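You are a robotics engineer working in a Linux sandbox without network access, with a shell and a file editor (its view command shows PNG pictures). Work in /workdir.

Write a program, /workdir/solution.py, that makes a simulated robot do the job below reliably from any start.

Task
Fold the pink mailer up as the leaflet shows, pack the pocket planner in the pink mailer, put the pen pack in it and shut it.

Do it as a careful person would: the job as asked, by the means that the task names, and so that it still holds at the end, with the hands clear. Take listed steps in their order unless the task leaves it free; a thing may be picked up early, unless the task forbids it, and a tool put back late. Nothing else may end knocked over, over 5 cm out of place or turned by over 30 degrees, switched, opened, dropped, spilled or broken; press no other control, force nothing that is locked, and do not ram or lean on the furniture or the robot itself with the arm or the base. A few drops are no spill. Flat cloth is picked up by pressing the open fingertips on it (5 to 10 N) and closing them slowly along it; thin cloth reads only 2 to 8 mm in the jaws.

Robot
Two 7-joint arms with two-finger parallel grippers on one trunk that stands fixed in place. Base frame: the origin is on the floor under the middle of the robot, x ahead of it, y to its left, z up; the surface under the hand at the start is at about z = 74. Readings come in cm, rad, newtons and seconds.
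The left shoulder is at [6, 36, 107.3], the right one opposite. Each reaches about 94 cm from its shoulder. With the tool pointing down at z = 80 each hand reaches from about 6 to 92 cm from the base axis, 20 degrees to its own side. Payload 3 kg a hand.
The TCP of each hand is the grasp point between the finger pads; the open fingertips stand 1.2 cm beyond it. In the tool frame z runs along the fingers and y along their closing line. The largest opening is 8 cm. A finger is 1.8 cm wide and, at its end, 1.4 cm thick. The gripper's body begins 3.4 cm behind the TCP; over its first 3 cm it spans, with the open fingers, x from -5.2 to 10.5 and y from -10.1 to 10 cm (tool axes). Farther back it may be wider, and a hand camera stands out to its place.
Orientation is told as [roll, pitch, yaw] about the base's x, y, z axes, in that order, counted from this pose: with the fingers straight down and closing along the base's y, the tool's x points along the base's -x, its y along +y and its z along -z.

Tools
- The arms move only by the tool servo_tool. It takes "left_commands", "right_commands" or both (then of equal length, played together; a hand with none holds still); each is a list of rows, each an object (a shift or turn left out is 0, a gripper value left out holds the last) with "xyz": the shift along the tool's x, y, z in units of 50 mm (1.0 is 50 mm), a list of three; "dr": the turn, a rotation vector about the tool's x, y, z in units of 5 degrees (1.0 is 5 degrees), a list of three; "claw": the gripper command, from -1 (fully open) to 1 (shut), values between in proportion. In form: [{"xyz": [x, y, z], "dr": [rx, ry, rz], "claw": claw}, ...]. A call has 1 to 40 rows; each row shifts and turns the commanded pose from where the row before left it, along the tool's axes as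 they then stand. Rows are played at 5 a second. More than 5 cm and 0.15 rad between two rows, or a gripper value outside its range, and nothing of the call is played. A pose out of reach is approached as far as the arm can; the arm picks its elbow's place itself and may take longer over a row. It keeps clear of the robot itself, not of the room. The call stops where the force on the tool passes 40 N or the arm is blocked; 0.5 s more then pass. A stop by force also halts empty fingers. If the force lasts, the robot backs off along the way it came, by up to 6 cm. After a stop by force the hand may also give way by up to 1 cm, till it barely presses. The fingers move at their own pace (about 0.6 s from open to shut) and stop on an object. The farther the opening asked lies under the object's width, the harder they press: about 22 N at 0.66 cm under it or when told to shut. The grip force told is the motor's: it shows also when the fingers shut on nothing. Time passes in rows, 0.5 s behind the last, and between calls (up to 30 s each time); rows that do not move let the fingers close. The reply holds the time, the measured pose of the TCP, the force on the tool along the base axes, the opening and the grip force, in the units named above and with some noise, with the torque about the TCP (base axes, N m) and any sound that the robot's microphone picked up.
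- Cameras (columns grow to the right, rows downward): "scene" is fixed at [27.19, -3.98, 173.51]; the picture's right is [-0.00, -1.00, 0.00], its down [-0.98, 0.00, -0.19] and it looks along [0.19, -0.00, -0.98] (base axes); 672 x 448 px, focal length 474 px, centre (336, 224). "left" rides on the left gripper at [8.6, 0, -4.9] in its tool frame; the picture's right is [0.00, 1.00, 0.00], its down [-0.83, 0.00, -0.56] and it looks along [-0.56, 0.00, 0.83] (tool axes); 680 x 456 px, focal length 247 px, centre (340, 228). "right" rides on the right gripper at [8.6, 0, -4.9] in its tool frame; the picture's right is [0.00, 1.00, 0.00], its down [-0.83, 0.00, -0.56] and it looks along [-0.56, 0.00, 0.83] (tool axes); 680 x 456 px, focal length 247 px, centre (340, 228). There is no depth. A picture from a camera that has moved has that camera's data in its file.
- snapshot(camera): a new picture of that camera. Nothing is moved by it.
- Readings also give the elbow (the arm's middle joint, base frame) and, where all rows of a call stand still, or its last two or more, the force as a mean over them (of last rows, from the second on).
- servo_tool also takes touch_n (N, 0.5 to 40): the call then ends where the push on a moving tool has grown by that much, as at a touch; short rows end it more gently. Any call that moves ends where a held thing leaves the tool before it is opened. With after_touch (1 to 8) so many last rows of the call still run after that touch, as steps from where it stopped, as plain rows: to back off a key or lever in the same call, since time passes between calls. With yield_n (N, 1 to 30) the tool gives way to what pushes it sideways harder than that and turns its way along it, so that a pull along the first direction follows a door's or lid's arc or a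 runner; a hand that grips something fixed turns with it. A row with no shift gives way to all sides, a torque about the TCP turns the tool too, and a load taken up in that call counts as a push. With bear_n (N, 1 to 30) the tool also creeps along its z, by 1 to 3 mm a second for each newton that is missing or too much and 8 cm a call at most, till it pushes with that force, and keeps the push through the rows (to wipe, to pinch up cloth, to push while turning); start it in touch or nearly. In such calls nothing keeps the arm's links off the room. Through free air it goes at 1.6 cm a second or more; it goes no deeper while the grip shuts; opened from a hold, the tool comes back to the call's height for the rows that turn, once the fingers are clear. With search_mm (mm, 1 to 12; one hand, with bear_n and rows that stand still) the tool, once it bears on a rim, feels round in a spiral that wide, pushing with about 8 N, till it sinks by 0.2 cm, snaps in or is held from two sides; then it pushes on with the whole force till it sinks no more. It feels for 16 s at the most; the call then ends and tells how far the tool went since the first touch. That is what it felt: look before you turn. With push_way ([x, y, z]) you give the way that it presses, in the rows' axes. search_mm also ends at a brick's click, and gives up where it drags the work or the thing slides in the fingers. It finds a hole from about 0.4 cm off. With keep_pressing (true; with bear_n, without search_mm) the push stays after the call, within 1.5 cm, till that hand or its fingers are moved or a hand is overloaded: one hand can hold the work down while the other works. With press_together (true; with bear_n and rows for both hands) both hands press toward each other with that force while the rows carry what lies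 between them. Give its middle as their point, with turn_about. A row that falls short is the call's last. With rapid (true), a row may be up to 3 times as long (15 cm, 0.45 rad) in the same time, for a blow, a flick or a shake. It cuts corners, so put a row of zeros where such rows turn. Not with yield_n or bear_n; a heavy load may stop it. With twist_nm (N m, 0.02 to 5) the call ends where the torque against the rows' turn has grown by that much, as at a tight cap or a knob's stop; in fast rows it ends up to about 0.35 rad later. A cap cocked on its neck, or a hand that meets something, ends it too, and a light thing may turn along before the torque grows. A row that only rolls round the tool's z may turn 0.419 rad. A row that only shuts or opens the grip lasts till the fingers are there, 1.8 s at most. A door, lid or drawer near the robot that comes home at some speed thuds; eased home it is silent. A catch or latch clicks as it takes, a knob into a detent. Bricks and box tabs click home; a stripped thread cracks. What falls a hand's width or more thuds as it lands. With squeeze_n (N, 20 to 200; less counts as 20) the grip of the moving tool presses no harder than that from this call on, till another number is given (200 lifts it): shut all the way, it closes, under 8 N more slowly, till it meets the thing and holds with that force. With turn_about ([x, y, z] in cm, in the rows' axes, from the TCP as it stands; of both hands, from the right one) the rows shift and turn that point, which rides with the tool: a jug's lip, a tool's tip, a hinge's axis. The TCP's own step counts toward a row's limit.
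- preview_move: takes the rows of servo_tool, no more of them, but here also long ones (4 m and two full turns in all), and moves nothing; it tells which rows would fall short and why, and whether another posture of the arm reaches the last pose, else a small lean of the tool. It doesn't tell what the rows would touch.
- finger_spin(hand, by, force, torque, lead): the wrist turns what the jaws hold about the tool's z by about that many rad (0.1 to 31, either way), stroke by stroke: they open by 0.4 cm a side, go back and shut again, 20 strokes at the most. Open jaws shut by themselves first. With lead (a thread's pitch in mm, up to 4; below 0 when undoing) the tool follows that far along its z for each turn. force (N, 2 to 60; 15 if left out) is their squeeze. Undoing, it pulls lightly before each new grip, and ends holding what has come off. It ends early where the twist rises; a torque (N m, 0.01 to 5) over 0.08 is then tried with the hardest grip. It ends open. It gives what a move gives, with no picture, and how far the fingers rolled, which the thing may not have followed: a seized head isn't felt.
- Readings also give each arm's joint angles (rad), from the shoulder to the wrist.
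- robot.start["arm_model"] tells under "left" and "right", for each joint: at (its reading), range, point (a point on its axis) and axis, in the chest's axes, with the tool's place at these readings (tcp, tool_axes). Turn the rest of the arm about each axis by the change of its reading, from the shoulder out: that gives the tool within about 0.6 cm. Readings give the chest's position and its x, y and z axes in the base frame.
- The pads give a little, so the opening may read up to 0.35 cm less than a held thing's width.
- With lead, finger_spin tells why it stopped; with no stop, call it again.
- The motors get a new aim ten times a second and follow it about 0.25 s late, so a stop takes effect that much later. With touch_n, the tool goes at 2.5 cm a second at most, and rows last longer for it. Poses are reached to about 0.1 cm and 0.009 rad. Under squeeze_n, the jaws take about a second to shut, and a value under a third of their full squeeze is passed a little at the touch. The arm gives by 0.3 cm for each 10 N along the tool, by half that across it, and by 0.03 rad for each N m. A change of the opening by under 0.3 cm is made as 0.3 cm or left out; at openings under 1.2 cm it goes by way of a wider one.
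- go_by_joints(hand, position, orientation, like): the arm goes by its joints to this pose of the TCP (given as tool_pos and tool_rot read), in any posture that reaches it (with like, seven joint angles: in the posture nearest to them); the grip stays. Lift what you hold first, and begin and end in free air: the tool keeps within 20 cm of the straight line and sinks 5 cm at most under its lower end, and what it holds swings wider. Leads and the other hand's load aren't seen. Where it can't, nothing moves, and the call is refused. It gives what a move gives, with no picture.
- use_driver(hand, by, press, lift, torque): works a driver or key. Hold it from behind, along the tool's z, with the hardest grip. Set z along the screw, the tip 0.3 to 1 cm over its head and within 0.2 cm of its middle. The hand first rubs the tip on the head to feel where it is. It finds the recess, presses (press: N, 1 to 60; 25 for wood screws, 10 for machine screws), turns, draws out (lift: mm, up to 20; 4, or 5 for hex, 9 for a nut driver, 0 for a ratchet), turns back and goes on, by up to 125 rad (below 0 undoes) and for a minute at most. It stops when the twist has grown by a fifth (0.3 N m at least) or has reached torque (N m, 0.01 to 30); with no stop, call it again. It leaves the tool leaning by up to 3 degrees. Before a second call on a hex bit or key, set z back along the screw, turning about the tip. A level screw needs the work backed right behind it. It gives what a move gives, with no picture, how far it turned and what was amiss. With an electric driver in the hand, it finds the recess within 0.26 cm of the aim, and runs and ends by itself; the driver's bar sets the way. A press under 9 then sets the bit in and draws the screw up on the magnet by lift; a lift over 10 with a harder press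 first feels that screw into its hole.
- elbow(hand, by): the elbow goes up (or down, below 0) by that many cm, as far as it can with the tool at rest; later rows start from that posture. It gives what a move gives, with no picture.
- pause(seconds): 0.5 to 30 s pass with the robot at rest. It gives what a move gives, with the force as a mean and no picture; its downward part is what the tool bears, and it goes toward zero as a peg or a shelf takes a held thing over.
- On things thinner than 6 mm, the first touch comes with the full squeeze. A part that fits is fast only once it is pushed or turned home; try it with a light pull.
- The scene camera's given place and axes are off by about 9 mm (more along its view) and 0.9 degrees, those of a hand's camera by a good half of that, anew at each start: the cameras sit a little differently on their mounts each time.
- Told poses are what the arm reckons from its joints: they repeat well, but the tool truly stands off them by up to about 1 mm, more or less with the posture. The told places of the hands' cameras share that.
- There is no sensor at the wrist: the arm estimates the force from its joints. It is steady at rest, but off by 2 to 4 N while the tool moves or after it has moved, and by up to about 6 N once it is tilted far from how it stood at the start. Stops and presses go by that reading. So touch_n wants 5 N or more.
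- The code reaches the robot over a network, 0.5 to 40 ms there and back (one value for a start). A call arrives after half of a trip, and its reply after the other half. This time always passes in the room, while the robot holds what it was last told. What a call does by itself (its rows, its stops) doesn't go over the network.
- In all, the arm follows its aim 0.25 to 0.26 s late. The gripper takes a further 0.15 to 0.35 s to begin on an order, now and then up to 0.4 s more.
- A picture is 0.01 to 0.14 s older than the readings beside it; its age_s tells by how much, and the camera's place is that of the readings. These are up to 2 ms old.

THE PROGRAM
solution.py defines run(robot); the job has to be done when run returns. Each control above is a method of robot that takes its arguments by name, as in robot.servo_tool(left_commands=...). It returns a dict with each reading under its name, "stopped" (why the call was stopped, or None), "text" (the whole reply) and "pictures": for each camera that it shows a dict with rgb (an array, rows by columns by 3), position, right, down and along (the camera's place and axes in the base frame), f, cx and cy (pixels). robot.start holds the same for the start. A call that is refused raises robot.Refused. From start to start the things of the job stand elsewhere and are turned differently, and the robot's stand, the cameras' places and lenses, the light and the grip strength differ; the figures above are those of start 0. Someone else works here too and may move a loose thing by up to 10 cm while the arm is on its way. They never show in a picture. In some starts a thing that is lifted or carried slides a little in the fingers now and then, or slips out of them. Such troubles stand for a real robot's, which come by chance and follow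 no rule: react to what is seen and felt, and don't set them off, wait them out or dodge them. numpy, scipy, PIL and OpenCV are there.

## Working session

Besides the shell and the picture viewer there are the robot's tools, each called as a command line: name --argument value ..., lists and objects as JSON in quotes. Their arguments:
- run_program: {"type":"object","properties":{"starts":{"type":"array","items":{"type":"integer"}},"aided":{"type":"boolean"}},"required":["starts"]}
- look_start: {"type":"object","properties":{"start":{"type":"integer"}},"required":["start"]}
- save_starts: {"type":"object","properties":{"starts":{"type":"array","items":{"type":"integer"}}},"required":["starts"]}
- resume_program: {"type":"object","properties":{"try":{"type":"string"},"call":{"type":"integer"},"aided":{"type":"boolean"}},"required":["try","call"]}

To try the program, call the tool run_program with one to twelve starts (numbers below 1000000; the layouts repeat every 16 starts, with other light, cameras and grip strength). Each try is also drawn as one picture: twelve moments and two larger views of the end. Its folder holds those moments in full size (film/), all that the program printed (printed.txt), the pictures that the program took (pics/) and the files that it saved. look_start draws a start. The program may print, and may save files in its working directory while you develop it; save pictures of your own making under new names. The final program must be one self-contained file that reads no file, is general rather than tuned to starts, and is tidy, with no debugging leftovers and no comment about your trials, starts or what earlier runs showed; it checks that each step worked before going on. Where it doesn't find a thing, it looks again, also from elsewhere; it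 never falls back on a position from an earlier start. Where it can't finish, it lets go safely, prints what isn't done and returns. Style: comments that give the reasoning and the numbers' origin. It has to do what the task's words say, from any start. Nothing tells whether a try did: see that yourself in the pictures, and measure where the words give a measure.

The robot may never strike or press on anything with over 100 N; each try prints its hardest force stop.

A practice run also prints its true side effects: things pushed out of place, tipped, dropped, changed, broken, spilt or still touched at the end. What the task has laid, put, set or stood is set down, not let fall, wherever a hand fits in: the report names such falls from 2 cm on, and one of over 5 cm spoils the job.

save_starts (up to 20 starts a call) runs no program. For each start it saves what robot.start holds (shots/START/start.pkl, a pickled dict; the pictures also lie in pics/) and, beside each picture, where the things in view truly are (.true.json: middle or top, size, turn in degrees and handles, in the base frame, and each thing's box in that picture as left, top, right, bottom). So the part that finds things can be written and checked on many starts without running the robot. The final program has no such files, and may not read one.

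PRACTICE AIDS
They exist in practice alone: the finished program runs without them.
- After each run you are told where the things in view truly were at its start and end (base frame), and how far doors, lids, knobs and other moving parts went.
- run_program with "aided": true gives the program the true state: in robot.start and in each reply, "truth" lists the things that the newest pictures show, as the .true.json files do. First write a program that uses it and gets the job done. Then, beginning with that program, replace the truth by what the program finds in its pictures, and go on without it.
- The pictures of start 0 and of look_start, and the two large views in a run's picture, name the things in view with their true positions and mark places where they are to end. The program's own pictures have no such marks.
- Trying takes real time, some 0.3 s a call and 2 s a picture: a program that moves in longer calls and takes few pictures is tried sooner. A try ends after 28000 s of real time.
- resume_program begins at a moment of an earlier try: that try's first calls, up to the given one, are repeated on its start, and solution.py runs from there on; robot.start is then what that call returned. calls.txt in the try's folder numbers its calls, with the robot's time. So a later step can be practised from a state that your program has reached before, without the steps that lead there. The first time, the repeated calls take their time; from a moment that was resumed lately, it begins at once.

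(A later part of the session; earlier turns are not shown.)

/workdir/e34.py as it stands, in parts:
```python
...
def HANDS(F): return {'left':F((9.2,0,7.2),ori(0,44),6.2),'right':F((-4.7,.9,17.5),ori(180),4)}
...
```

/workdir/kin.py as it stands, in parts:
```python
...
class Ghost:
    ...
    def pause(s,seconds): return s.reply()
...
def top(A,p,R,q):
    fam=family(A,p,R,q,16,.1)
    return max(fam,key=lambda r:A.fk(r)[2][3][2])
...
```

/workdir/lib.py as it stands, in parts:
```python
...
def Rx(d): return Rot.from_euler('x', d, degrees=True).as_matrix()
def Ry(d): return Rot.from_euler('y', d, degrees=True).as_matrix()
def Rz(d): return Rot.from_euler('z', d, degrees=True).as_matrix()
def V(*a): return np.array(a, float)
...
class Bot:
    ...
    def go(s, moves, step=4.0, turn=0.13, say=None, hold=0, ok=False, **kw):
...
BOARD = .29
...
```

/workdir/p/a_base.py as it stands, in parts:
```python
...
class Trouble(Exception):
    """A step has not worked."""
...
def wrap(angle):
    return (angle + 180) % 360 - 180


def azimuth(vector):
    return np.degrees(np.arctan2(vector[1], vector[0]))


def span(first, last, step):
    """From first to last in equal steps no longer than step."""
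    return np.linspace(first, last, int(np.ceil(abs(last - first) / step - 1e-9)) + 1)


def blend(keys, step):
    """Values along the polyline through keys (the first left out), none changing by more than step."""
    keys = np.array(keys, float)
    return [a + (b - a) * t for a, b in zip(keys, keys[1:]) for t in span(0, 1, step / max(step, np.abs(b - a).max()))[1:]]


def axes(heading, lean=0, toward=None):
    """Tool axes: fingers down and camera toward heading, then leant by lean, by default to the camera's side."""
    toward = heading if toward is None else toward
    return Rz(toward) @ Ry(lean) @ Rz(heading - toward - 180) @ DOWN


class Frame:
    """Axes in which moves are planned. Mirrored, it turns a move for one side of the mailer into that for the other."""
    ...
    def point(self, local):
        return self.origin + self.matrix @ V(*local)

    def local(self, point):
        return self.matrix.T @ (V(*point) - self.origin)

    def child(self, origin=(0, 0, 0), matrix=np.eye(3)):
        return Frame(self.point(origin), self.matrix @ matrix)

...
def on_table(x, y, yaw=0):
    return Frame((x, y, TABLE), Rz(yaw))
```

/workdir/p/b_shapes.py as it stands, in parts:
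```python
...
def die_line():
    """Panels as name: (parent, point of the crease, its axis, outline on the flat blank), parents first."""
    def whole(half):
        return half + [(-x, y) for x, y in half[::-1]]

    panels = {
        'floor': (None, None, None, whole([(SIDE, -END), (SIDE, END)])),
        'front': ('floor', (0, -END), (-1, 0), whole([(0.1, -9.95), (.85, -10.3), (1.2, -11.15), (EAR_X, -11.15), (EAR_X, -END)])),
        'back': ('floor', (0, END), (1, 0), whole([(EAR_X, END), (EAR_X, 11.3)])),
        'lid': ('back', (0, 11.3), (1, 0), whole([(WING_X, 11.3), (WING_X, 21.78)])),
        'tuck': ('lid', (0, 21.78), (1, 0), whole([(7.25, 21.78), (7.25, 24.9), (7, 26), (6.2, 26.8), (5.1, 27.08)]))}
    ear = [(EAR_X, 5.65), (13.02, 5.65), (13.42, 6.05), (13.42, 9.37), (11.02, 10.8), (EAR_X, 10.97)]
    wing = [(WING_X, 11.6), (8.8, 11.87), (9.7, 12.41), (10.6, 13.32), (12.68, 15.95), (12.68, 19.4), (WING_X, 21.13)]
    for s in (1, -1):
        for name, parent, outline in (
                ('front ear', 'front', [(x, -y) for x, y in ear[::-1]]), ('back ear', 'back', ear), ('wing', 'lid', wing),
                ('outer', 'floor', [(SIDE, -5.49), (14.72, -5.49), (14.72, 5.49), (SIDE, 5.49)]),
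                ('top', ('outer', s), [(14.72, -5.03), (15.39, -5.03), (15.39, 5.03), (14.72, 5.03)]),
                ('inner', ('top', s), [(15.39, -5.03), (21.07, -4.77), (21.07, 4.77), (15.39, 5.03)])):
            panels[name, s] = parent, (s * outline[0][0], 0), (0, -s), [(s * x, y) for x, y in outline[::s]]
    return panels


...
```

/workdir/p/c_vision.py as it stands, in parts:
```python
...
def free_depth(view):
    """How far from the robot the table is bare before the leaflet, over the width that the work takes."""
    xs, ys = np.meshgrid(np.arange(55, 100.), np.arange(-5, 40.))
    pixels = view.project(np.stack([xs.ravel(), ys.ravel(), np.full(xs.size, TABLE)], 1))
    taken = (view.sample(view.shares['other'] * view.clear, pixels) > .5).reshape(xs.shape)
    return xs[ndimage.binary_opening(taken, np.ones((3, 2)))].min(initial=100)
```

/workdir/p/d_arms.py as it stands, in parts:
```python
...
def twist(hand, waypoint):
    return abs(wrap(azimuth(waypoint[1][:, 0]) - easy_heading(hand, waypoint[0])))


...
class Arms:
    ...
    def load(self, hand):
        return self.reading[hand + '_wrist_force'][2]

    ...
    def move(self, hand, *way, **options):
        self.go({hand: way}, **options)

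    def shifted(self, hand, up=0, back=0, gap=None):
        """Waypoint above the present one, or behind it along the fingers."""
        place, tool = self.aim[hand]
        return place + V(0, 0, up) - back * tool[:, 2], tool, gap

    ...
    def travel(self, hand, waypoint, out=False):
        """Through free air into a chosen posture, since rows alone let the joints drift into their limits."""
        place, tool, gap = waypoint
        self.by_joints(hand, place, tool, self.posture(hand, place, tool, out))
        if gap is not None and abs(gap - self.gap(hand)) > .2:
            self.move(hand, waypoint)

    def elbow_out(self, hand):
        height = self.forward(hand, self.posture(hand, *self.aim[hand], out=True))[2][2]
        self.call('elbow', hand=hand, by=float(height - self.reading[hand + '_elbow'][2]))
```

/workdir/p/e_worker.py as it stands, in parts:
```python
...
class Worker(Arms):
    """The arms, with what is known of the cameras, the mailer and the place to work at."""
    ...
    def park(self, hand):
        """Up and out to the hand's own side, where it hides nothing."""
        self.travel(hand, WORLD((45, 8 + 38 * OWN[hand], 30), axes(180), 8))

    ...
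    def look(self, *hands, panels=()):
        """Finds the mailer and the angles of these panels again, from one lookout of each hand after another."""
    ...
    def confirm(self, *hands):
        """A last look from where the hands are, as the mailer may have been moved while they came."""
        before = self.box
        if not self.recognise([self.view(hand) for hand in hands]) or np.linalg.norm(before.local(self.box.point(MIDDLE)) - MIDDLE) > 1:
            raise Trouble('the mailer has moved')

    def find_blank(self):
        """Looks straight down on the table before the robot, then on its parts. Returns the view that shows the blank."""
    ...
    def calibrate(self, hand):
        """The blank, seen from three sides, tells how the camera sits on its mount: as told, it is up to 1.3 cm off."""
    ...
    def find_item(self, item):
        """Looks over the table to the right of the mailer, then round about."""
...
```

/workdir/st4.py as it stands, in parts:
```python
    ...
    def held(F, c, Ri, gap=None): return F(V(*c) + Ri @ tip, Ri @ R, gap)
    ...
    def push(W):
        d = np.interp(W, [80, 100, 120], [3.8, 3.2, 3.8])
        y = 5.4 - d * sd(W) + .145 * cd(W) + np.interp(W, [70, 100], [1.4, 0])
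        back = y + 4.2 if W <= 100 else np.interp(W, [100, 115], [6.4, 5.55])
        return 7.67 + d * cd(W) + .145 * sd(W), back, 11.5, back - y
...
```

```bash
cd /workdir; cat > p/f_walls.py <<'E'


# ---------------------------------------------------------------- the flat blank
# A crease springs back by 35 to 55 degrees, more the farther it is bent, and eases while it is held. So every panel is
# bent well past where it is to stay and kept there for some seconds.
# A finger is 1.8 wide and 1.4 thick, which gives the .9 and .7 in the moves below. The arm gives 1 cm to 25 N.

# The blank is worked with its front wall toward the left hand, and the box with its front away from the robot: each hand
# then has one side to itself, and the lid leans back toward the robot, clear of the leaflet.
FLAT_YAW, WALL_YAW, PACK_YAW = 178, 97, 90
TOE = V(-.9, 0, 0)      # the edge of the fingertips that faces away from the camera


def survey(bot):
    """Sets the cameras right, and picks a site that leaves the turning blank 4 cm from the leaflet and the items' tray."""
    bot.park('right')
    depth = free_depth(bot.find_blank())
    for hand in HANDS:
        bot.calibrate(hand)
    tray = np.mean([bot.find_item(item)['y'] for item in (PLANNER, PENS)])
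    bot.park('right')
    bot.site = V(min(55, depth - 27), np.clip(tray + 39, 18, 22))


def expect(bot, panel, low, high):
    if not low <= bot.angle(panel) <= high:
        raise Trouble(f'{panel} stands at {bot.angle(panel):.0f} degrees')


def slide_blank(bot, turn):
    """One stroke: the shut hands stand in two opposite notches of the blank, bring it to the site and turn it there."""
    yaw, strokes = bot.state['yaw'], []
    for s in (1, -1):
        notches = V(-14.6 * s, -7.2, 0), V(8.85 * s, 22.7, 0)   # beside a front ear and beside the tuck, 3 mm clear
        for left, right in (notches, notches[::-1]):
            # Beyond these slants of the line between the hands, one arm comes in the other's way.
            slant = wrap(yaw + azimuth(left - right) - 90)
            if -68 <= slant <= 45:
                part = np.clip(slant + turn, -68, 45) - slant
                strokes.append((abs(part) - .05 * abs(slant + part + 10), part, {'left': left, 'right': right}))
    _, part, notch = max(strokes, key=lambda stroke: stroke[0])
    frames = [bot.box] + [on_table(*bot.site, yaw + angle).child(-MIDDLE) for angle in span(0, part, 5)]
    tool = {hand: min(axes(0), axes(180), key=lambda choice: max(twist(hand, frame(notch[hand], choice)) for frame in frames))
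            for hand in HANDS}

    def both(frames, height, out=0):
        return {hand: [frame(notch[hand] + out * np.sign(notch[hand]) + V(0, 0, height), tool[hand], 0) for frame in frames]
                for hand in HANDS}

    for hand in HANDS:
        bot.travel(hand, both(frames[:1], 12)[hand][0])
    bot.confirm(*HANDS)
    frames[0] = bot.box
    bot.go(both(frames[:1], .8))
    bot.go(both(frames[:1], .12), step=.4)
    bot.go(both(frames[1:], .12), step=.7)
    bot.go(both(frames[-1:], .4, 1), step=.5)
    bot.go(both(frames[-1:], 12, 1))


def lay_out(bot):
    for _ in range(6):
        bot.park('right')
        bot.look('left', panels=['front'] if bot.angle('front') else [])
        turn = wrap(FLAT_YAW - bot.state['yaw'])
        if abs(turn) < 6 and np.linalg.norm(bot.box.point(MIDDLE)[:2] - bot.site) < 2.5:
            return
        slide_blank(bot, turn)
        bot.park('right')
        bot.find_blank()
    raise Trouble('the blank does not come to the site')


def hold_down(bot, spot, lean, force):
    """The open right hand presses the blank on the table, leaning away from where the left one works."""
    tool, place = axes(90, lean), V(*spot, BOARD + .9 * sin(lean))
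    bot.move('right', bot.box(place + V(0, 0, 8), tool, 6), bot.box(place + V(0, 0, .8), tool))
    bot.move('right', bot.box(place - V(0, 0, force / 25), tool), step=.4)


def lift_edge(bot):
    """Gets a finger under the front wall. One finger presses against the cut edge, which is all that friction needs to
    raise it by a centimetre. The hand then swivels, so that the other finger comes under the wall and takes it on."""
    hinge, width, bite, gap = bot.box.child((0, -END, 0)), 5.75, .4, 6.5
    pusher, lifter = TOE - V(0, gap / 2 + .7, 0), TOE + V(0, gap / 2 + .7, -.55)

    def at(finger, angle, radius, up, roll, swivel, lean=-12):
        place = V(-finger[1], -radius * cos(angle), radius * sin(angle) + up)
        return hinge(place, Rz(swivel) @ Ry(-roll) @ axes(-90, lean), gap, finger)

    bot.move('left', *[at(pusher, 0, width + .6, up, -4, 6) for up in (3, .5)])
    bot.move('left', at(pusher, 0, width + .6, -.1, -4, 6), at(pusher, 0, width - bite, -.05, -4, 6), step=.25)
    bot.move('left', *[at(pusher, 8 * t, width - bite, 0, 5 * t - 4, 6) for t in (.25, .5, .75, 1)])
    # Where the finger has come to tells the edge's true radius, and how far the arm sags under its load.
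    reached = hinge.local(bot.tip('left', pusher))
    radius, sag = np.hypot(*reached[1:]) - bite - .08, (width - bite) * sin(8) - reached[2]
    first = np.degrees(.95 / width)
    bot.move('left', *[at(pusher, first, radius, sag, 4, swivel) for swivel in (6, 3, 1, -1)])
    way = []
    for angle in span(first, 55, 2.5):
        fade = np.interp(angle, (30, 50), (1, 0))
        way.append(at(lifter, angle, radius + np.interp(angle, (25, 45), (-.15, .15)), sag * fade, 4 * fade,
                      np.interp(angle, (first, first + 6), (-2, -6)) * fade, np.interp(angle, (20, 55), (-12, 40))))
    bot.move('left', *way, turn=5.2)


def raise_front(bot):
    def behind_wall(first, last):
        return [bot.box((0, -END - 4.8 * cos(a) - HALF * sin(a), HALF + 4.8 * sin(a) - HALF * cos(a)), axes(-90, 40), None, TOE)
                for a in span(first, last, 5)]

    lay_out(bot)
    if bot.angle('front') > 60:
        return
    bot.travel('left', bot.box((0, -20, 15), axes(-90), 6.5))
    bot.travel('right', bot.box((0, 10, 15), axes(90)))
    bot.confirm('left')
    hold_down(bot, (0, 2.5), 22, 25)
    bot.confirm('left')
    lift_edge(bot)
    bot.move('left', *behind_wall(60, 125))
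    bot.pause(3)
    bot.move('left', *behind_wall(120, 65), bot.box((0, -6, 9), axes(-90, 20)), bot.box((0, -14, 16), axes(-90)))
    bot.move('right', bot.shifted('right', 1.5), bot.shifted('right', 8), bot.box((0, 10, 15), axes(90)), step=2)
    bot.park('right')
    bot.state['front'] = 75
    bot.look('left', panels=['front'])
    expect(bot, 'front', 55, 100)


# ---------------------------------------------------------------- holding the mailer by its front wall

def on_wall(side, gap=None, out=0, wall=90, lean=25, height=3.25):
    """The grip on the front wall: off its middle and leaning outward, which leaves the other side to the other hand."""
    tool = axes(0, lean)
    return side.child((5, -END, HALF), Rx(90 - wall))(V(0, 0, height) - out * tool[:, 2], tool, gap)


def check_board(bot, hand):
    if not BOARD - .15 < bot.gap(hand) < BOARD + .2:
        raise Trouble(f'the {hand} hand does not hold the board')


def pinch(bot, hand):
    bot.move(hand, bot.shifted(hand, gap=0), hold=3)
    check_board(bot, hand)


def let_go(bot):
    hand, bot.holder = bot.holder, None
    bot.move(hand, bot.shifted(hand, gap=2.5), hold=1, loose=True)
    bot.move(hand, bot.shifted(hand, back=6), (bot.side(hand).point((19, -6, 16)), bot.aim[hand][1], None))


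def take_hold(bot, hand):
    """This hand grips the front wall, and then the other one lets go of it."""
    if bot.holder == hand:
        return
    bot.look(hand, *[OTHER[hand]] * (not bot.holder), panels=['front', 'back', 'lid'])
    side, wall = bot.side(hand), bot.angle('front')
    bot.travel(hand, on_wall(side, 2.5 if bot.holder else 4, 16, wall), out=True)
    bot.move(hand, on_wall(side, None, 0, wall), step=2.5)
    pinch(bot, hand)
    if bot.holder:
        let_go(bot)
    bot.holder = hand
    bot.move(hand, on_wall(side))
    bot.state['front'] = 90


def carry(bot, place, yaw):
    """The holder slides the mailer to another place."""
    start, (tcp, tool) = bot.box, bot.aim[bot.holder]
    first, goal = V(*[bot.state[key] for key in ('x', 'y', 'yaw')]), V(*place, yaw)
    goal[2] = first[2] + wrap(yaw - first[2])
    way = []
    for t, up in [(t, .4) for t in span(0, 1, .2)] + [(1, 0)]:
        frame = on_table(*(first + (goal - first) * t))
        way.append((frame.point(start.local(tcp) + V(0, 0, up)), frame.matrix @ start.matrix.T @ tool, None))
    bot.move(bot.holder, *way, step=2.5)
    check_board(bot, bot.holder)
    bot.state.update(zip(('x', 'y', 'yaw'), goal))


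def raise_back(bot):
    """The right hand holds the lid down while the left one swings the floor up by the front wall, and on over the back
    wall once the right hand has gone. When the floor comes down again, back wall and lid rise."""
    def swung(back, front, slack, gap=None, out=0):
        # slack keeps the grip a little inside its circle, so that it doesn't drag the lid from under the right hand
        floor = box.child((0, END, HALF), Rx(-back)).child((0, slack - END, -HALF))
        return on_wall(floor, gap, out, front, 13, 2.5)

    def swing(*keys):
        bot.move('left', *[swung(*key) for key in blend(keys, 5)])
        check_board(bot, 'left')

    lay_out(bot)
    front = bot.angle('front')
    bot.travel('right', bot.box((3, 25, 15), axes(90)))
    box = bot.box
    bot.travel('left', swung(0, front, 0, 4, 8))
    bot.confirm('right')
    box = bot.box
    bot.move('left', swung(0, front, 0))
    pinch(bot, 'left')
    bot.holder = 'left'
    hold_down(bot, (1, 20.7), 25, 22)
    # The front wall folds out as the floor rises, so that the hand stays above the table and within reach.
    swing((0, front, 0), (10, 75, .3), (25, 70, .35), (45, 45, .3), (65, 10, .25), (95, -20, .25))
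    bot.move('right', box((1, 21.5, 3), axes(90, 25)), box((1, 45, 14), axes(90, 20)))
    swing((95, -20, .25), (115, -10, .3), (137, -5, .35))
    bot.pause(8)
    swing((137, -5, .35), (100, 0, .1), (80, 15, 0), (40, 55, 0), (0, 90, 0))
    bot.state.update(front=90, back=88)
    carry(bot, bot.site - V(0, 3), WALL_YAW)
    bot.look('right', panels=['back', 'lid'])
    expect(bot, 'back', 70, 105)


def ready(bot, hand, *panels):
    """Before this hand works on its side: the other one holds the mailer at the site, and it has been looked at."""
    take_hold(bot, OTHER[hand])
    bot.look(hand, panels=['back', 'lid', *panels])
    if np.linalg.norm(bot.box.origin[:2] - bot.site + V(0, 3)) > 2 or abs(wrap(bot.state['yaw'] - WALL_YAW)) > 4:
        bot.park(hand)
        carry(bot, bot.site - V(0, 3), WALL_YAW)
        bot.look(hand, panels=['back', 'lid', *panels])
    return bot.side(hand)


# ---------------------------------------------------------------- ears and side walls

def behind_ear(side, end, y, first, last, lean=0, radius=3.7, up=0):
    """Way of the open hand's inner finger against the outer face of an ear (end: -1 front, 1 back) hinged at y.
    The other finger passes outside the box."""
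    way = []
    for angle in span(first, last, 7.5):
        along, inward = V(cos(angle), -end * sin(angle), 0), V(-sin(angle), -end * cos(angle), 0)
        clear = HALF + .7 * abs(sin(angle)) + .9 * abs(cos(angle))
        way.append(side(V(EAR_X, y, 2.6 + up) + radius * along - clear * inward, axes(-90, lean), 8, V(0, 4.7, 0)))
    return way


def fold_front_ear(bot, hand):
    ear = 'front ear', OWN[hand]
    side = ready(bot, hand, ear)
    first = max(bot.angle(ear), 0) - 15
    bot.travel(hand, behind_ear(side, -1, -END, first, first, up=10)[0])
    bot.move(hand, *behind_ear(side, -1, -END, first, 160))
    bot.pause(4)
    bot.move(hand, *behind_ear(side, -1, -END, 160, 65), *behind_ear(side, -1, -END, 65, 65, up=7))
    bot.state[ear] = 90
    bot.look(hand, panels=['back', 'lid', ear])
    expect(bot, ear, 70, 115)


def fold_back_ear(bot, hand):
    """The lid's wing is right above this ear. So the hand first takes the ear between its fingers from the side and turns
    it out from under the wing; then a finger can come behind it from above."""
    def fork(angle, out=0, push=0):
        tool = axes(-.6 * angle, np.interp(angle, (25, 65), (35, 17)))
        along, inward = V(cos(angle), -sin(angle), 0), V(-sin(angle), -cos(angle), 0)
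        return side(V(EAR_X, hinge, 3.2) + 3.6 * along + push * inward - out * tool[:, 2], tool, 4)

    ear = 'back ear', OWN[hand]
    side = ready(bot, hand, ear)
    hinge = END + 1
    if bot.angle(ear) < 35:
        bot.travel(hand, fork(0, 12), out=True)
        bot.move(hand, fork(0), *[fork(angle, push=1.85) for angle in (*span(0, 85, 7), *span(80, 50, 7))], fork(45), fork(45, 7))
        bot.move(hand, *behind_ear(side, 1, hinge - .1, 25, 25, 20, 4, up=6), hold=2)
    else:
        bot.travel(hand, behind_ear(side, 1, hinge - .1, 25, 25, 20, 4, up=8)[0], out=True)
    bot.move(hand, *behind_ear(side, 1, hinge - .1, 25, 25, 20, 4), *behind_ear(side, 1, hinge - .3, 30, 160, 20))
    bot.pause(4)
    bot.move(hand, *behind_ear(side, 1, hinge - .3, 160, 65, 20), *behind_ear(side, 1, hinge - .3, 65, 65, 20, up=7))
    bot.state[ear] = 90
    bot.look(hand, panels=['back', 'lid', ear])
    expect(bot, ear, 70, 115)


def straighten_back(bot, hand):
    """A back wall that leans out would stand in the way of the side walls' ends: it is bent in once more by the lid."""
    side, tool = ready(bot, hand), axes(0, 25)
    bot.travel(hand, side((15, 3, 18), tool, 0))
    bot.move(hand, side((15, 16, 19), tool), side((6, 16, 19), tool))
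    bot.move(hand, side((6, 3, 19), tool), step=1.5)
    bot.move(hand, side((6, 12, 19), tool), step=.6)
    bot.move(hand, side((18, 12, 19), tool), side((22, 2, 22), tool))
    bot.look(hand, panels=['back', 'lid'])
    expect(bot, 'back', 75, 105)


def on_inner(outer, roll, radius):
    """Point on the inner wall's outer face; roll is the sum of the two creases at the side wall's top."""
    def toward(angle):
        return V(cos(angle), 0, sin(angle))

    return V(SIDE, 0, HALF) + WALL * toward(outer) + ROLL * toward(outer + roll / 2) + radius * toward(outer + roll) \
        + HALF * toward(outer + roll - 90)


def roll_side(bot, hand):
    """The holder tips the mailer so that a finger gets under the side's end. The finger lifts the side up and over the ears.
    Then one finger stays behind the outer wall, and the other one pushes the inner wall down and draws it in."""
    def tipped(angle):
        return side.child((-rest, 0, 0), Ry(-angle)).child((rest, 0, 0))

    def finger(frame, place, lean, gap, edge=1.4):
        return frame(place, axes(-90 + .5 * max(lean - 10, 0), lean, 0), gap, V(0, gap / 2 + edge, 0))

    side, holder, reach = ready(bot, hand), OTHER[hand], 21.07
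    rest = SIDE + (HALF if bot.angle(('outer', OWN[holder])) else WALL)     # the crease that the tipped mailer rests on
    tip = np.degrees(7 / (reach + rest))
    end = side.local(tipped(tip).point((reach, 0, 0)))
    bot.travel(hand, finger(side, end + V(2.5, 0, 9), 35, 0), out=True)
    bot.go({holder: [on_wall(tipped(tip).side(-1))], hand: [finger(side, end + V(2.5, 0, 5), 35, 0)]})
    check_board(bot, holder)
    bot.move(hand, finger(side, end + V(1.5, 0, -2.2), 35, 0), finger(side, end + V(-.9, 0, -2.2), 35, 0), step=1)
    keys = blend([(tip, 5, 0), (tip / 2, 25, 8), (0, 50, 20), (0, 75, 35)], 5)
    bot.go({holder: [on_wall(tipped(angle).side(-1)) for angle, _, _ in keys],
            hand: [finger(tipped(angle), on_inner(outer, roll, 4.4), np.interp(outer, (40, 75), (35, 10)), 0) for angle, outer, roll in keys]})
    bot.move(hand, *[finger(side, on_inner(outer, roll, 4.4), lean, gap)
                     for outer, roll, lean, gap in blend([(75, 35, 10, 0), (90, 50, 0, 6), (90, 90, 0, 7)], 5)])
    if hand == 'right':
        bot.elbow_out(hand)
    way = []
    for down in span(0, 60, 7.5):
        place = on_inner(90, 90 + down, np.interp(down, (0, 30, 60), (3.4, 4.2, 3.7)))
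        way.append(finger(side, place, 0, np.interp(down, (0, 45, 60), (7, 10.3 - place[0], 9.8 - place[0])) if down else 7, 0))
    bot.move(hand, *way[:5], step=.5)
    bot.move(hand, *way[5:], step=.5)
    check_board(bot, holder)
    latch_side(bot, hand, side)


def latch_side(bot, hand, side):
    """With the fingers astride the side wall, their shoulders press its top down and their tips pinch the inner wall in,
    till both tabs have clicked into their slots."""
    def at(x, height, gap=None, swivel=0):
        return side((x, 0, height), axes(-90 + swivel), gap)

    def work(*way, **options):
        bot.move(hand, *way, loose=True, **options)

    def bear_down(x, depth):
        # The top may lie askew. Rocking it under 30 N of load lets its two creases even out, and the fingers sink to depth.
        work(at(x, 2.3, 2.3), at(x, .9), step=.3, hold=10)
        for _ in range(4):
            if side.local(bot.tip(hand))[2] < depth:
                break
            work(*[at(x - .5, .85), at(x + .5, .85, None, 5), at(x - .5, .85), at(x + .5, .85, None, -5)] * 2, at(x, .9), step=.35, hold=8)
        work(at(x, 2.2), step=.4)

    middle, goal = SIDE - ROLL / 2, bot.clicks + 2
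    work(at(7.9, 2.8, 3.6), at(7.9, 2.7, 3), at(7.9, 2.6, 2.3), step=.3, hold=1)
    for _ in range(4):
        if bot.clicks < goal:
            bear_down(7.9, 1.8)
            for x, gap, depth in ((8.7, 1, .7), (middle, .5, 1)) * 2:
                if bot.clicks < goal:
                    work(at(middle, 2.2, 1.5), at(x, 2.6, gap), step=.2, hold=3)
                    work(*[at(x, 2.4, gap), at(x, depth)] * 2, step=.5)
            work(at(middle, 2.3))
    work(at(middle, 2.3, 2.3), hold=2)
    bear_down(middle, 1.62)
    bot.move(hand, at(middle, 9))
    bot.travel(hand, side((16, 0, 14), axes(-90)))
    bot.state.update({(panel, OWN[hand]): 90 for panel in ('outer', 'top', 'inner')})
    if bot.clicks < goal:
        raise Trouble('the tabs have not clicked')
E
cat > p/g_lid.py <<'E'


# ---------------------------------------------------------------- wings and tuck

def on_lid(lid, radius, off=0):
    """Point on the lid, off toward its outer face."""
    return V(0, END - radius * sin(lid) + off * cos(lid), RIM + radius * cos(lid) + off * sin(lid))


def on_tuck(lid, tuck, radius, off=0):
    angle = lid + tuck
    return on_lid(lid, LID) + V(0, off * cos(angle) - radius * sin(angle), radius * cos(angle) + off * sin(angle))


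def set_for_packing(bot):
    """The box goes nearer to the tray, where the right hand has room on all sides of it."""
    take_hold(bot, 'left')
    bot.park('right')
    carry(bot, bot.site - V(0, 13), PACK_YAW)
    let_go(bot)


def start_wings(bot):
    """Both hands pinch a wing. While one turns its wing in, the other one keeps the lid from giving way."""
    def at(hand, angle, gap=None, out=0):
        tool = Rz(-angle) @ axes(0, 45)
        return bot.side(hand)(V(WING_X + 3.4 * cos(angle), END - 3.4 * sin(angle), 12.3) - out * tool[:, 2], tool, gap)

    bot.look(*HANDS, panels=['lid', *WINGS])
    for hand in HANDS:
        bot.travel(hand, at(hand, 0, 4, 10), out=True)
    bot.confirm(*HANDS)
    bot.go({hand: [at(hand, 0)] for hand in HANDS})
    bot.go({hand: [at(hand, 0, 0)] for hand in HANDS}, hold=3)
    for hand, back in zip(HANDS, (45, 60)):     # the left hand makes room for the right one's turn
        check_board(bot, hand)
        bot.move(hand, *[at(hand, angle) for angle in span(0, 110, 7)])
        bot.pause(3)
        bot.move(hand, *[at(hand, angle) for angle in span(110, back, 7)])
    bot.move('left', *[at('left', angle) for angle in span(45, 60, 7)])
    bot.go({hand: [at(hand, 60, 2.5)] for hand in HANDS}, hold=2, loose=True)
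    bot.go({hand: [at(hand, 60, 2.5, 6), at(hand, 30, 2.5, 12)] for hand in HANDS})
    bot.state.update({wing: 60 for wing in WINGS})


def crease_wings(bot):
    """Each hand then closes on its wing and the lid's back, and so bends the wing far enough to stay square."""
    def squeezing(angle):
        radius = np.interp(angle, (80, 100, 120), (3.8, 3.2, 3.8))
        front = END - radius * sin(angle) + HALF * cos(angle) + np.interp(angle, (70, 100), (1.4, 0))
        rear = front + 4.2 if angle <= 100 else np.interp(angle, (100, 115), (6.4, 5.55))
        return V(WING_X + radius * cos(angle) + HALF * sin(angle) + .38, (front + rear) / 2, 11.5), rear - front

    def both(angles, shift=V(0, 0, 0)):
        return {hand: [bot.side(hand)(place + shift, axes(0, 65), gap) for place, gap in map(squeezing, angles)] for hand in HANDS}

    bot.look(*HANDS, panels=['lid', *WINGS])
    away = both([40], V(8, 0, 4))
    for hand in HANDS:
        bot.travel(hand, away[hand][0], out=True)
    bot.confirm(*HANDS)
    bot.go(both([40, *span(45, 100, 7)]))
    bot.go(both(span(103, 120, 3)), loose=True)
    bot.go(both(span(123, 148, 3)), hold=2, loose=True)
    bot.pause(4)
    bot.go(both(span(144, 70, 4)), loose=True)
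    bot.go(away)
    bot.state.update({wing: 88 for wing in WINGS})
    bot.look(*HANDS, panels=['lid', 'tuck', *WINGS])
    for wing in WINGS:
        expect(bot, wing, 78, 110)


WINGS = ('wing', 1), ('wing', -1)


def pin(bot):
    """The left hand presses on its side wall with 24 N, leaning out of the lid's way."""
    def at(up, out=0):
        return bot.box((SIDE + .13 + out, 0, RIM + .05 + up), axes(0, 44), 6.2)

    bot.travel('left', at(7, 8), out=True)
    bot.confirm('left')
    bot.move('left', at(.8))
    free, depth = bot.load('left'), .3
    for _ in range(3):
        bot.move('left', at(-depth), step=.3, hold=3)
        missing = 24 - (bot.load('left') - free)
        if missing < 4:
            break
        depth += min(missing, 18) / 32
    if missing > 12:
        raise Trouble('the left hand has missed the side wall')


def unpin(bot):
    bot.move('left', bot.shifted('left', 2), bot.box((18, 3, 18), axes(0, 44)), step=2.5)


def fold_tuck(bot):
    """The right hand pinches the tuck and turns it in, while it takes the lid back. So the lid stays open for packing."""
    def at(lid, tuck, gap=None, out=0):
        return bot.side('right')(on_tuck(lid, tuck, 2.2 + out) + V(1.5, 0, 0), Rx(lid + tuck) @ axes(0), gap)

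    bot.look(*HANDS, panels=['lid', 'tuck'])
    first = bot.angle('lid'), bot.angle('tuck')
    pin(bot)
    bot.travel('right', at(*first, 4, 8), out=True)
    bot.move('right', at(*first))
    pinch(bot, 'right')
    bot.move('right', *[at(*key) for key in blend([first, (-45, 50), (-90, 118)], 5)])
    bot.pause(3)
    bot.move('right', *[at(*key) for key in blend([(-90, 118), (-52, 68)], 5)])
    bot.move('right', at(-52, 68, 3), hold=2, loose=True)
    bot.move('right', at(-52, 68, 3, 9))
    unpin(bot)
    bot.state.update(lid=-51, tuck=66)
    bot.look(*HANDS, panels=['lid', 'tuck'])
    expect(bot, 'tuck', 50, 85)
    expect(bot, 'lid', -70, -35)


# ---------------------------------------------------------------- packing

def pack(bot, item, grip, place, pitch, roll):
    """The hand is wider than the box. It takes the item near one end, grip from its middle, and holds it in with this
    pitch and roll, so that the item is let go with its lowest corner just above what it is to lie on."""
    def holding(frame, up=0, gap=None, back=0):
        return frame((-grip, 0, .5 * sin(pitch) - .1), axes(180, pitch), gap) if not up else \
            holding(Frame(frame.origin + V(0, 0, up) - back * bot.box.matrix[:, 0], frame.matrix), gap=gap)

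    width = item.size[1]
    bot.look('left', panels=['lid'])
    state = bot.find_item(item)
    lying = min((item.frame(state | {'yaw': state['yaw'] + turn}) for turn in (0, 180)), key=lambda frame: twist('right', holding(frame)))
    bot.travel('right', holding(lying, 14, min(8, width + 2.2)))
    bot.move('right', holding(lying, 2), holding(lying), step=2)
    bot.move('right', holding(lying, gap=0), hold=4)
    if abs(bot.gap('right') - width) > .5:
        raise Trouble(f'the {item.name} is not in the hand')
    bot.move('right', holding(lying, 2), holding(lying, 16), step=2.5)
    inside = bot.box.child(place, Ry(pitch) @ Rx(roll))
    bot.travel('right', holding(inside, 13, back=2), out=True)
    bot.move('right', holding(inside, 6))
    bot.move('right', holding(inside, 2), holding(inside), step=.8)
    bot.move('right', holding(inside, gap=width + .7), hold=4, loose=True)
    bot.move('right', holding(inside, 3), holding(inside, 14, back=2), step=2)


# ---------------------------------------------------------------- shutting

def raise_lid(bot):
    """A finger behind the lid bends it forward, so that it rests leaning a little over the box."""
    def at(lid, up=0):
        place = on_lid(lid, 8.28, HALF) if lid > 0 else on_lid(lid, LID) + V(0, HALF, -np.interp(lid, (-50, 0), (1.2, 2.2)))
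        return bot.side('right')(place + V(3, 0, up), axes(-90, np.interp(lid, (-30, -10), (-12, 0))), 0, -TOE)

    bot.look(*HANDS, panels=['lid', 'tuck'])
    first = bot.angle('lid') - 17
    pin(bot)
    bot.travel('right', at(first, 12), out=True)
    bot.move('right', *[at(lid) for lid in span(first, 62, 7.5)])
    bot.pause(3)
    bot.move('right', *[at(lid) for lid in span(62, 10, 7.5)], at(10, 7), bot.side('right')((8, -8, 22), axes(-90)))
    unpin(bot)
    bot.state['lid'] = 22
    bot.look(*HANDS, panels=['lid', 'tuck'])
    expect(bot, 'lid', 10, 40)


def shut(bot):
    """The right hand comes down astride lid and tuck. Its front finger bends the tuck under and steers it in behind the
    front wall; its rear finger then presses the lid home. The left hand backs the box against the push."""
    def backing(out, up=0):
        return bot.box((2.6, END + HALF + out, 5.1 + up), axes(90, 38), 8, TOE)

    def steering(lid, tuck, up=0):
        place = on_tuck(lid, tuck, np.interp(tuck, (90, 115), (4, 3.2)) if lid < 55 else 3.2, HALF)
        below = (on_lid(lid, 0, HALF) - place) @ V(0, cos(lid), sin(lid))
        tilt = max(4, np.degrees(np.arcsin(min(1, below / gap))) - lid)     # keeps the rear finger above the lid
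        return bot.side('right')(place + V(2.5, 0, up), Rx(tilt) @ axes(0), gap, V(0, gap / 2, 0))

    def pressing(lid, radius, up=0):
        tool = Rx(np.interp(lid, (68, 80), (3, 0))) @ axes(0)
        return bot.side('right')(on_lid(lid, radius, HALF) + V(2.5, 0, up), tool, None, V(0, -gap / 2, 0))

    gap, lid, tuck = 5.5, bot.angle('lid'), bot.angle('tuck')
    bot.travel('left', backing(4, 12), out=True)
    bot.move('left', backing(1.5))
    bot.move('left', backing(0), step=.6)
    bot.travel('right', steering(lid, tuck, 8), out=True)
    bot.move('right', steering(lid, tuck, 2))
    keys = [(lid, tuck - 6), (lid, tuck), (lid + 14, 80), (lid + 18, 90), (45, 105), (52, 117)]
    bot.move('right', *[steering(*key) for key in blend(keys, 4)], hold=2)
    bot.move('right', *[steering(*key) for key in blend([(52, 117), (62, 115), (68, 107)], 2)])
    bot.move('right', pressing(68, 5.5), pressing(72, 8.6), step=1, turn=4.6)
    bot.move('right', *[pressing(angle, 8.6) for angle in span(74, 92, 3)], hold=2)
    bot.pause(5)
    bot.move('right', pressing(90, 8.6, 1), pressing(90, 8.6, 2), pressing(90, 14, 12))
    bot.move('left', backing(2), backing(4, 10))
    bot.state.update(lid=90, tuck=90)
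    bot.look(*HANDS, panels=['lid'])
    expect(bot, 'lid', 86, 95)
E
cat > p/h_run.py <<'E'


# ---------------------------------------------------------------- the job

STEPS = [('finding the things', survey), ('raising the front wall', raise_front), ('raising the back wall', raise_back),
         ('folding the left back ear', fold_back_ear, 'left'), ('folding the left front ear', fold_front_ear, 'left'),
         ('folding the right back ear', fold_back_ear, 'right'), ('folding the right front ear', fold_front_ear, 'right'),
         ('straightening the back wall', straighten_back, 'left'),
         ('folding the left side wall', roll_side, 'left'), ('folding the right side wall', roll_side, 'right'),
         ('setting the box by the tray', set_for_packing),
         ('bending the wings', start_wings), ('creasing the wings', crease_wings), ('folding the tuck', fold_tuck),
         ('packing the pocket planner', pack, PLANNER, 3.8, (0, .45, 3.05), 17, 8),
         ('packing the pen pack', pack, PENS, 3.3, (.3, .8, 3.6), 0, 13.5),
         ('raising the lid', raise_lid), ('shutting the lid', shut)]


def stand_back(bot):
    """Lets go of everything and draws both hands out along their fingers."""
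    bot.holder = None
    for hand in HANDS:
        if bot.tip(hand)[2] < TABLE + 23:
            bot.move(hand, bot.shifted(hand, gap=min(8, bot.gap(hand) + 2)), hold=1, loose=True)
            bot.move(hand, bot.shifted(hand, back=7), step=1.5, loose=True)
            bot.move(hand, bot.shifted(hand, up=max(0, TABLE + 25 - bot.tip(hand)[2])), step=2.5, loose=True)


def run(robot):
    bot = Worker(robot)
    for number, (name, step, *arguments) in enumerate(STEPS):
        for _ in range(3):
            try:
                step(bot, *arguments)
                break
            except Trouble as trouble:
                print(f'Trouble while {name}: {trouble}.')
                stand_back(bot)
        else:
            print('Not done:', ', '.join(left[0] for left in STEPS[number:]) + '.')
            return
    for hand in HANDS:
        bot.park(hand)
    print('The mailer is folded, packed and shut.')
E
cat t9b.py; sed -n 60,200p kin.py
```

```text
_b=Bot(S)
for h in H: S.q[h]=_b.posture(h,*S.cmd[h],OUT[h])
S.warn={}; S.start=S.reply()
                if m.min()<.25: s.worst(h[0]+str(m.argmin()+1),m.min())
            s.worst('e',K['right'][2][3][1])
            a,hh,t=clearance(K['left'],K['right']); s.worst('a',a); s.worst('h',hh)
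            if t<3: s.worst('t',t)
        return s.reply()
    def pause(s,seconds): return s.reply()
    def snapshot(s,camera): return s.reply()
    def take(s): w,s.w=s.w,{}; return ' '.join('%s%s'%(k,':%g'%v) for k,v in w.items())

def reach(A,h,p,R):
    import lib
    q=A.q0; p0,Ra=A.fk(q)[:2]; a0,a1=(lib.easy_az(h,p_)+lib.twist(h,p_,R_) for p_,R_ in ((p0,Ra),(p,R))); Ra,Rb=lib.Rz(-a0)@Ra,lib.Rz(-a1)@R; rv=Rot.from_matrix(Ra.T@Rb).as_rotvec()
    for t in np.linspace(0,1,8)[1:]: q,e=A.ik(p0+(p-p0)*t,lib.Rz(a0+(a1-a0)*t)@Ra@Rot.from_rotvec(rv*t).as_matrix(),q)
    return q

def family(A,p,R,q,n=14,d=.12):
    """postures for one pose, along the self-motion"""
    out=[]
    for sg in (-1,1):
        r=q.copy(); prev=None; L=[]
        for i in range(n):
            t,Rc,P,Ax=A.fk(r); J=np.vstack([np.cross(Ax,t-P).T/30,Ax.T]); v=np.linalg.svd(J)[2][-1]
            v=v*np.sign(v@prev if prev is not None else sg*v[0]); prev=v
            r,e=A.ik(p,R,np.clip(r+d*v*2,*A.lim.T))
            if e>.003: break
            L.append(r.copy())
        out+= L[::-1]+[q] if sg<0 else L
    return out
def lidpts(F,B,L=0,T=0):
    import lib
    d=lambda a: np.array([0,lib.cd(a),lib.sd(a)]); h=np.array([0,5.4,.15])+5.9*d(B); t=h+10.48*d(B+L); P=[]
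    for x in np.linspace(-1,1,7):
        P+=[t+(7.25*x,0,0)+s*d(B+L+T) for s in (0,2,4)]+[t+(6*x,0,0)+5.3*d(B+L+T)]+[h+(12.68*x,0,0)+s*d(B+L) for s in (4.6,8.1)]
    return np.array([F.pt(p) for p in P])

def top(A,p,R,q):
    fam=family(A,p,R,q,16,.1)
    return max(fam,key=lambda r:A.fk(r)[2][3][2])
def _elbow(s,hand,by):
    s.q[hand]=top(s.arm[hand],*s.cmd[hand],s.q[hand]); return s.reply()
Ghost.elbow=_elbow

def _gbj(s,hand,position,orientation,like):
    s.q[hand],e=s.arm[hand].ik(*s.cmd[hand],np.array(like)); return s.reply()
Ghost.go_by_joints=_gbj

def _elbow2(s,hand,by):
    A=s.arm[hand]; z=A.fk(s.q[hand])[2][3][2]+by; sg=1 if hand=='left' else -1
    fam=family(A,*s.cmd[hand],s.q[hand],30,.03); E=np.array([A.fk(r)[2][3] for r in fam]); t=E[np.argmax(E[:,2]),1]
    s.q[hand]=fam[np.argmin(abs(E[:,2]-z)+100*(sg*(E[:,1]-t)<0))]; return s.reply()
Ghost.elbow=_elbow2
```

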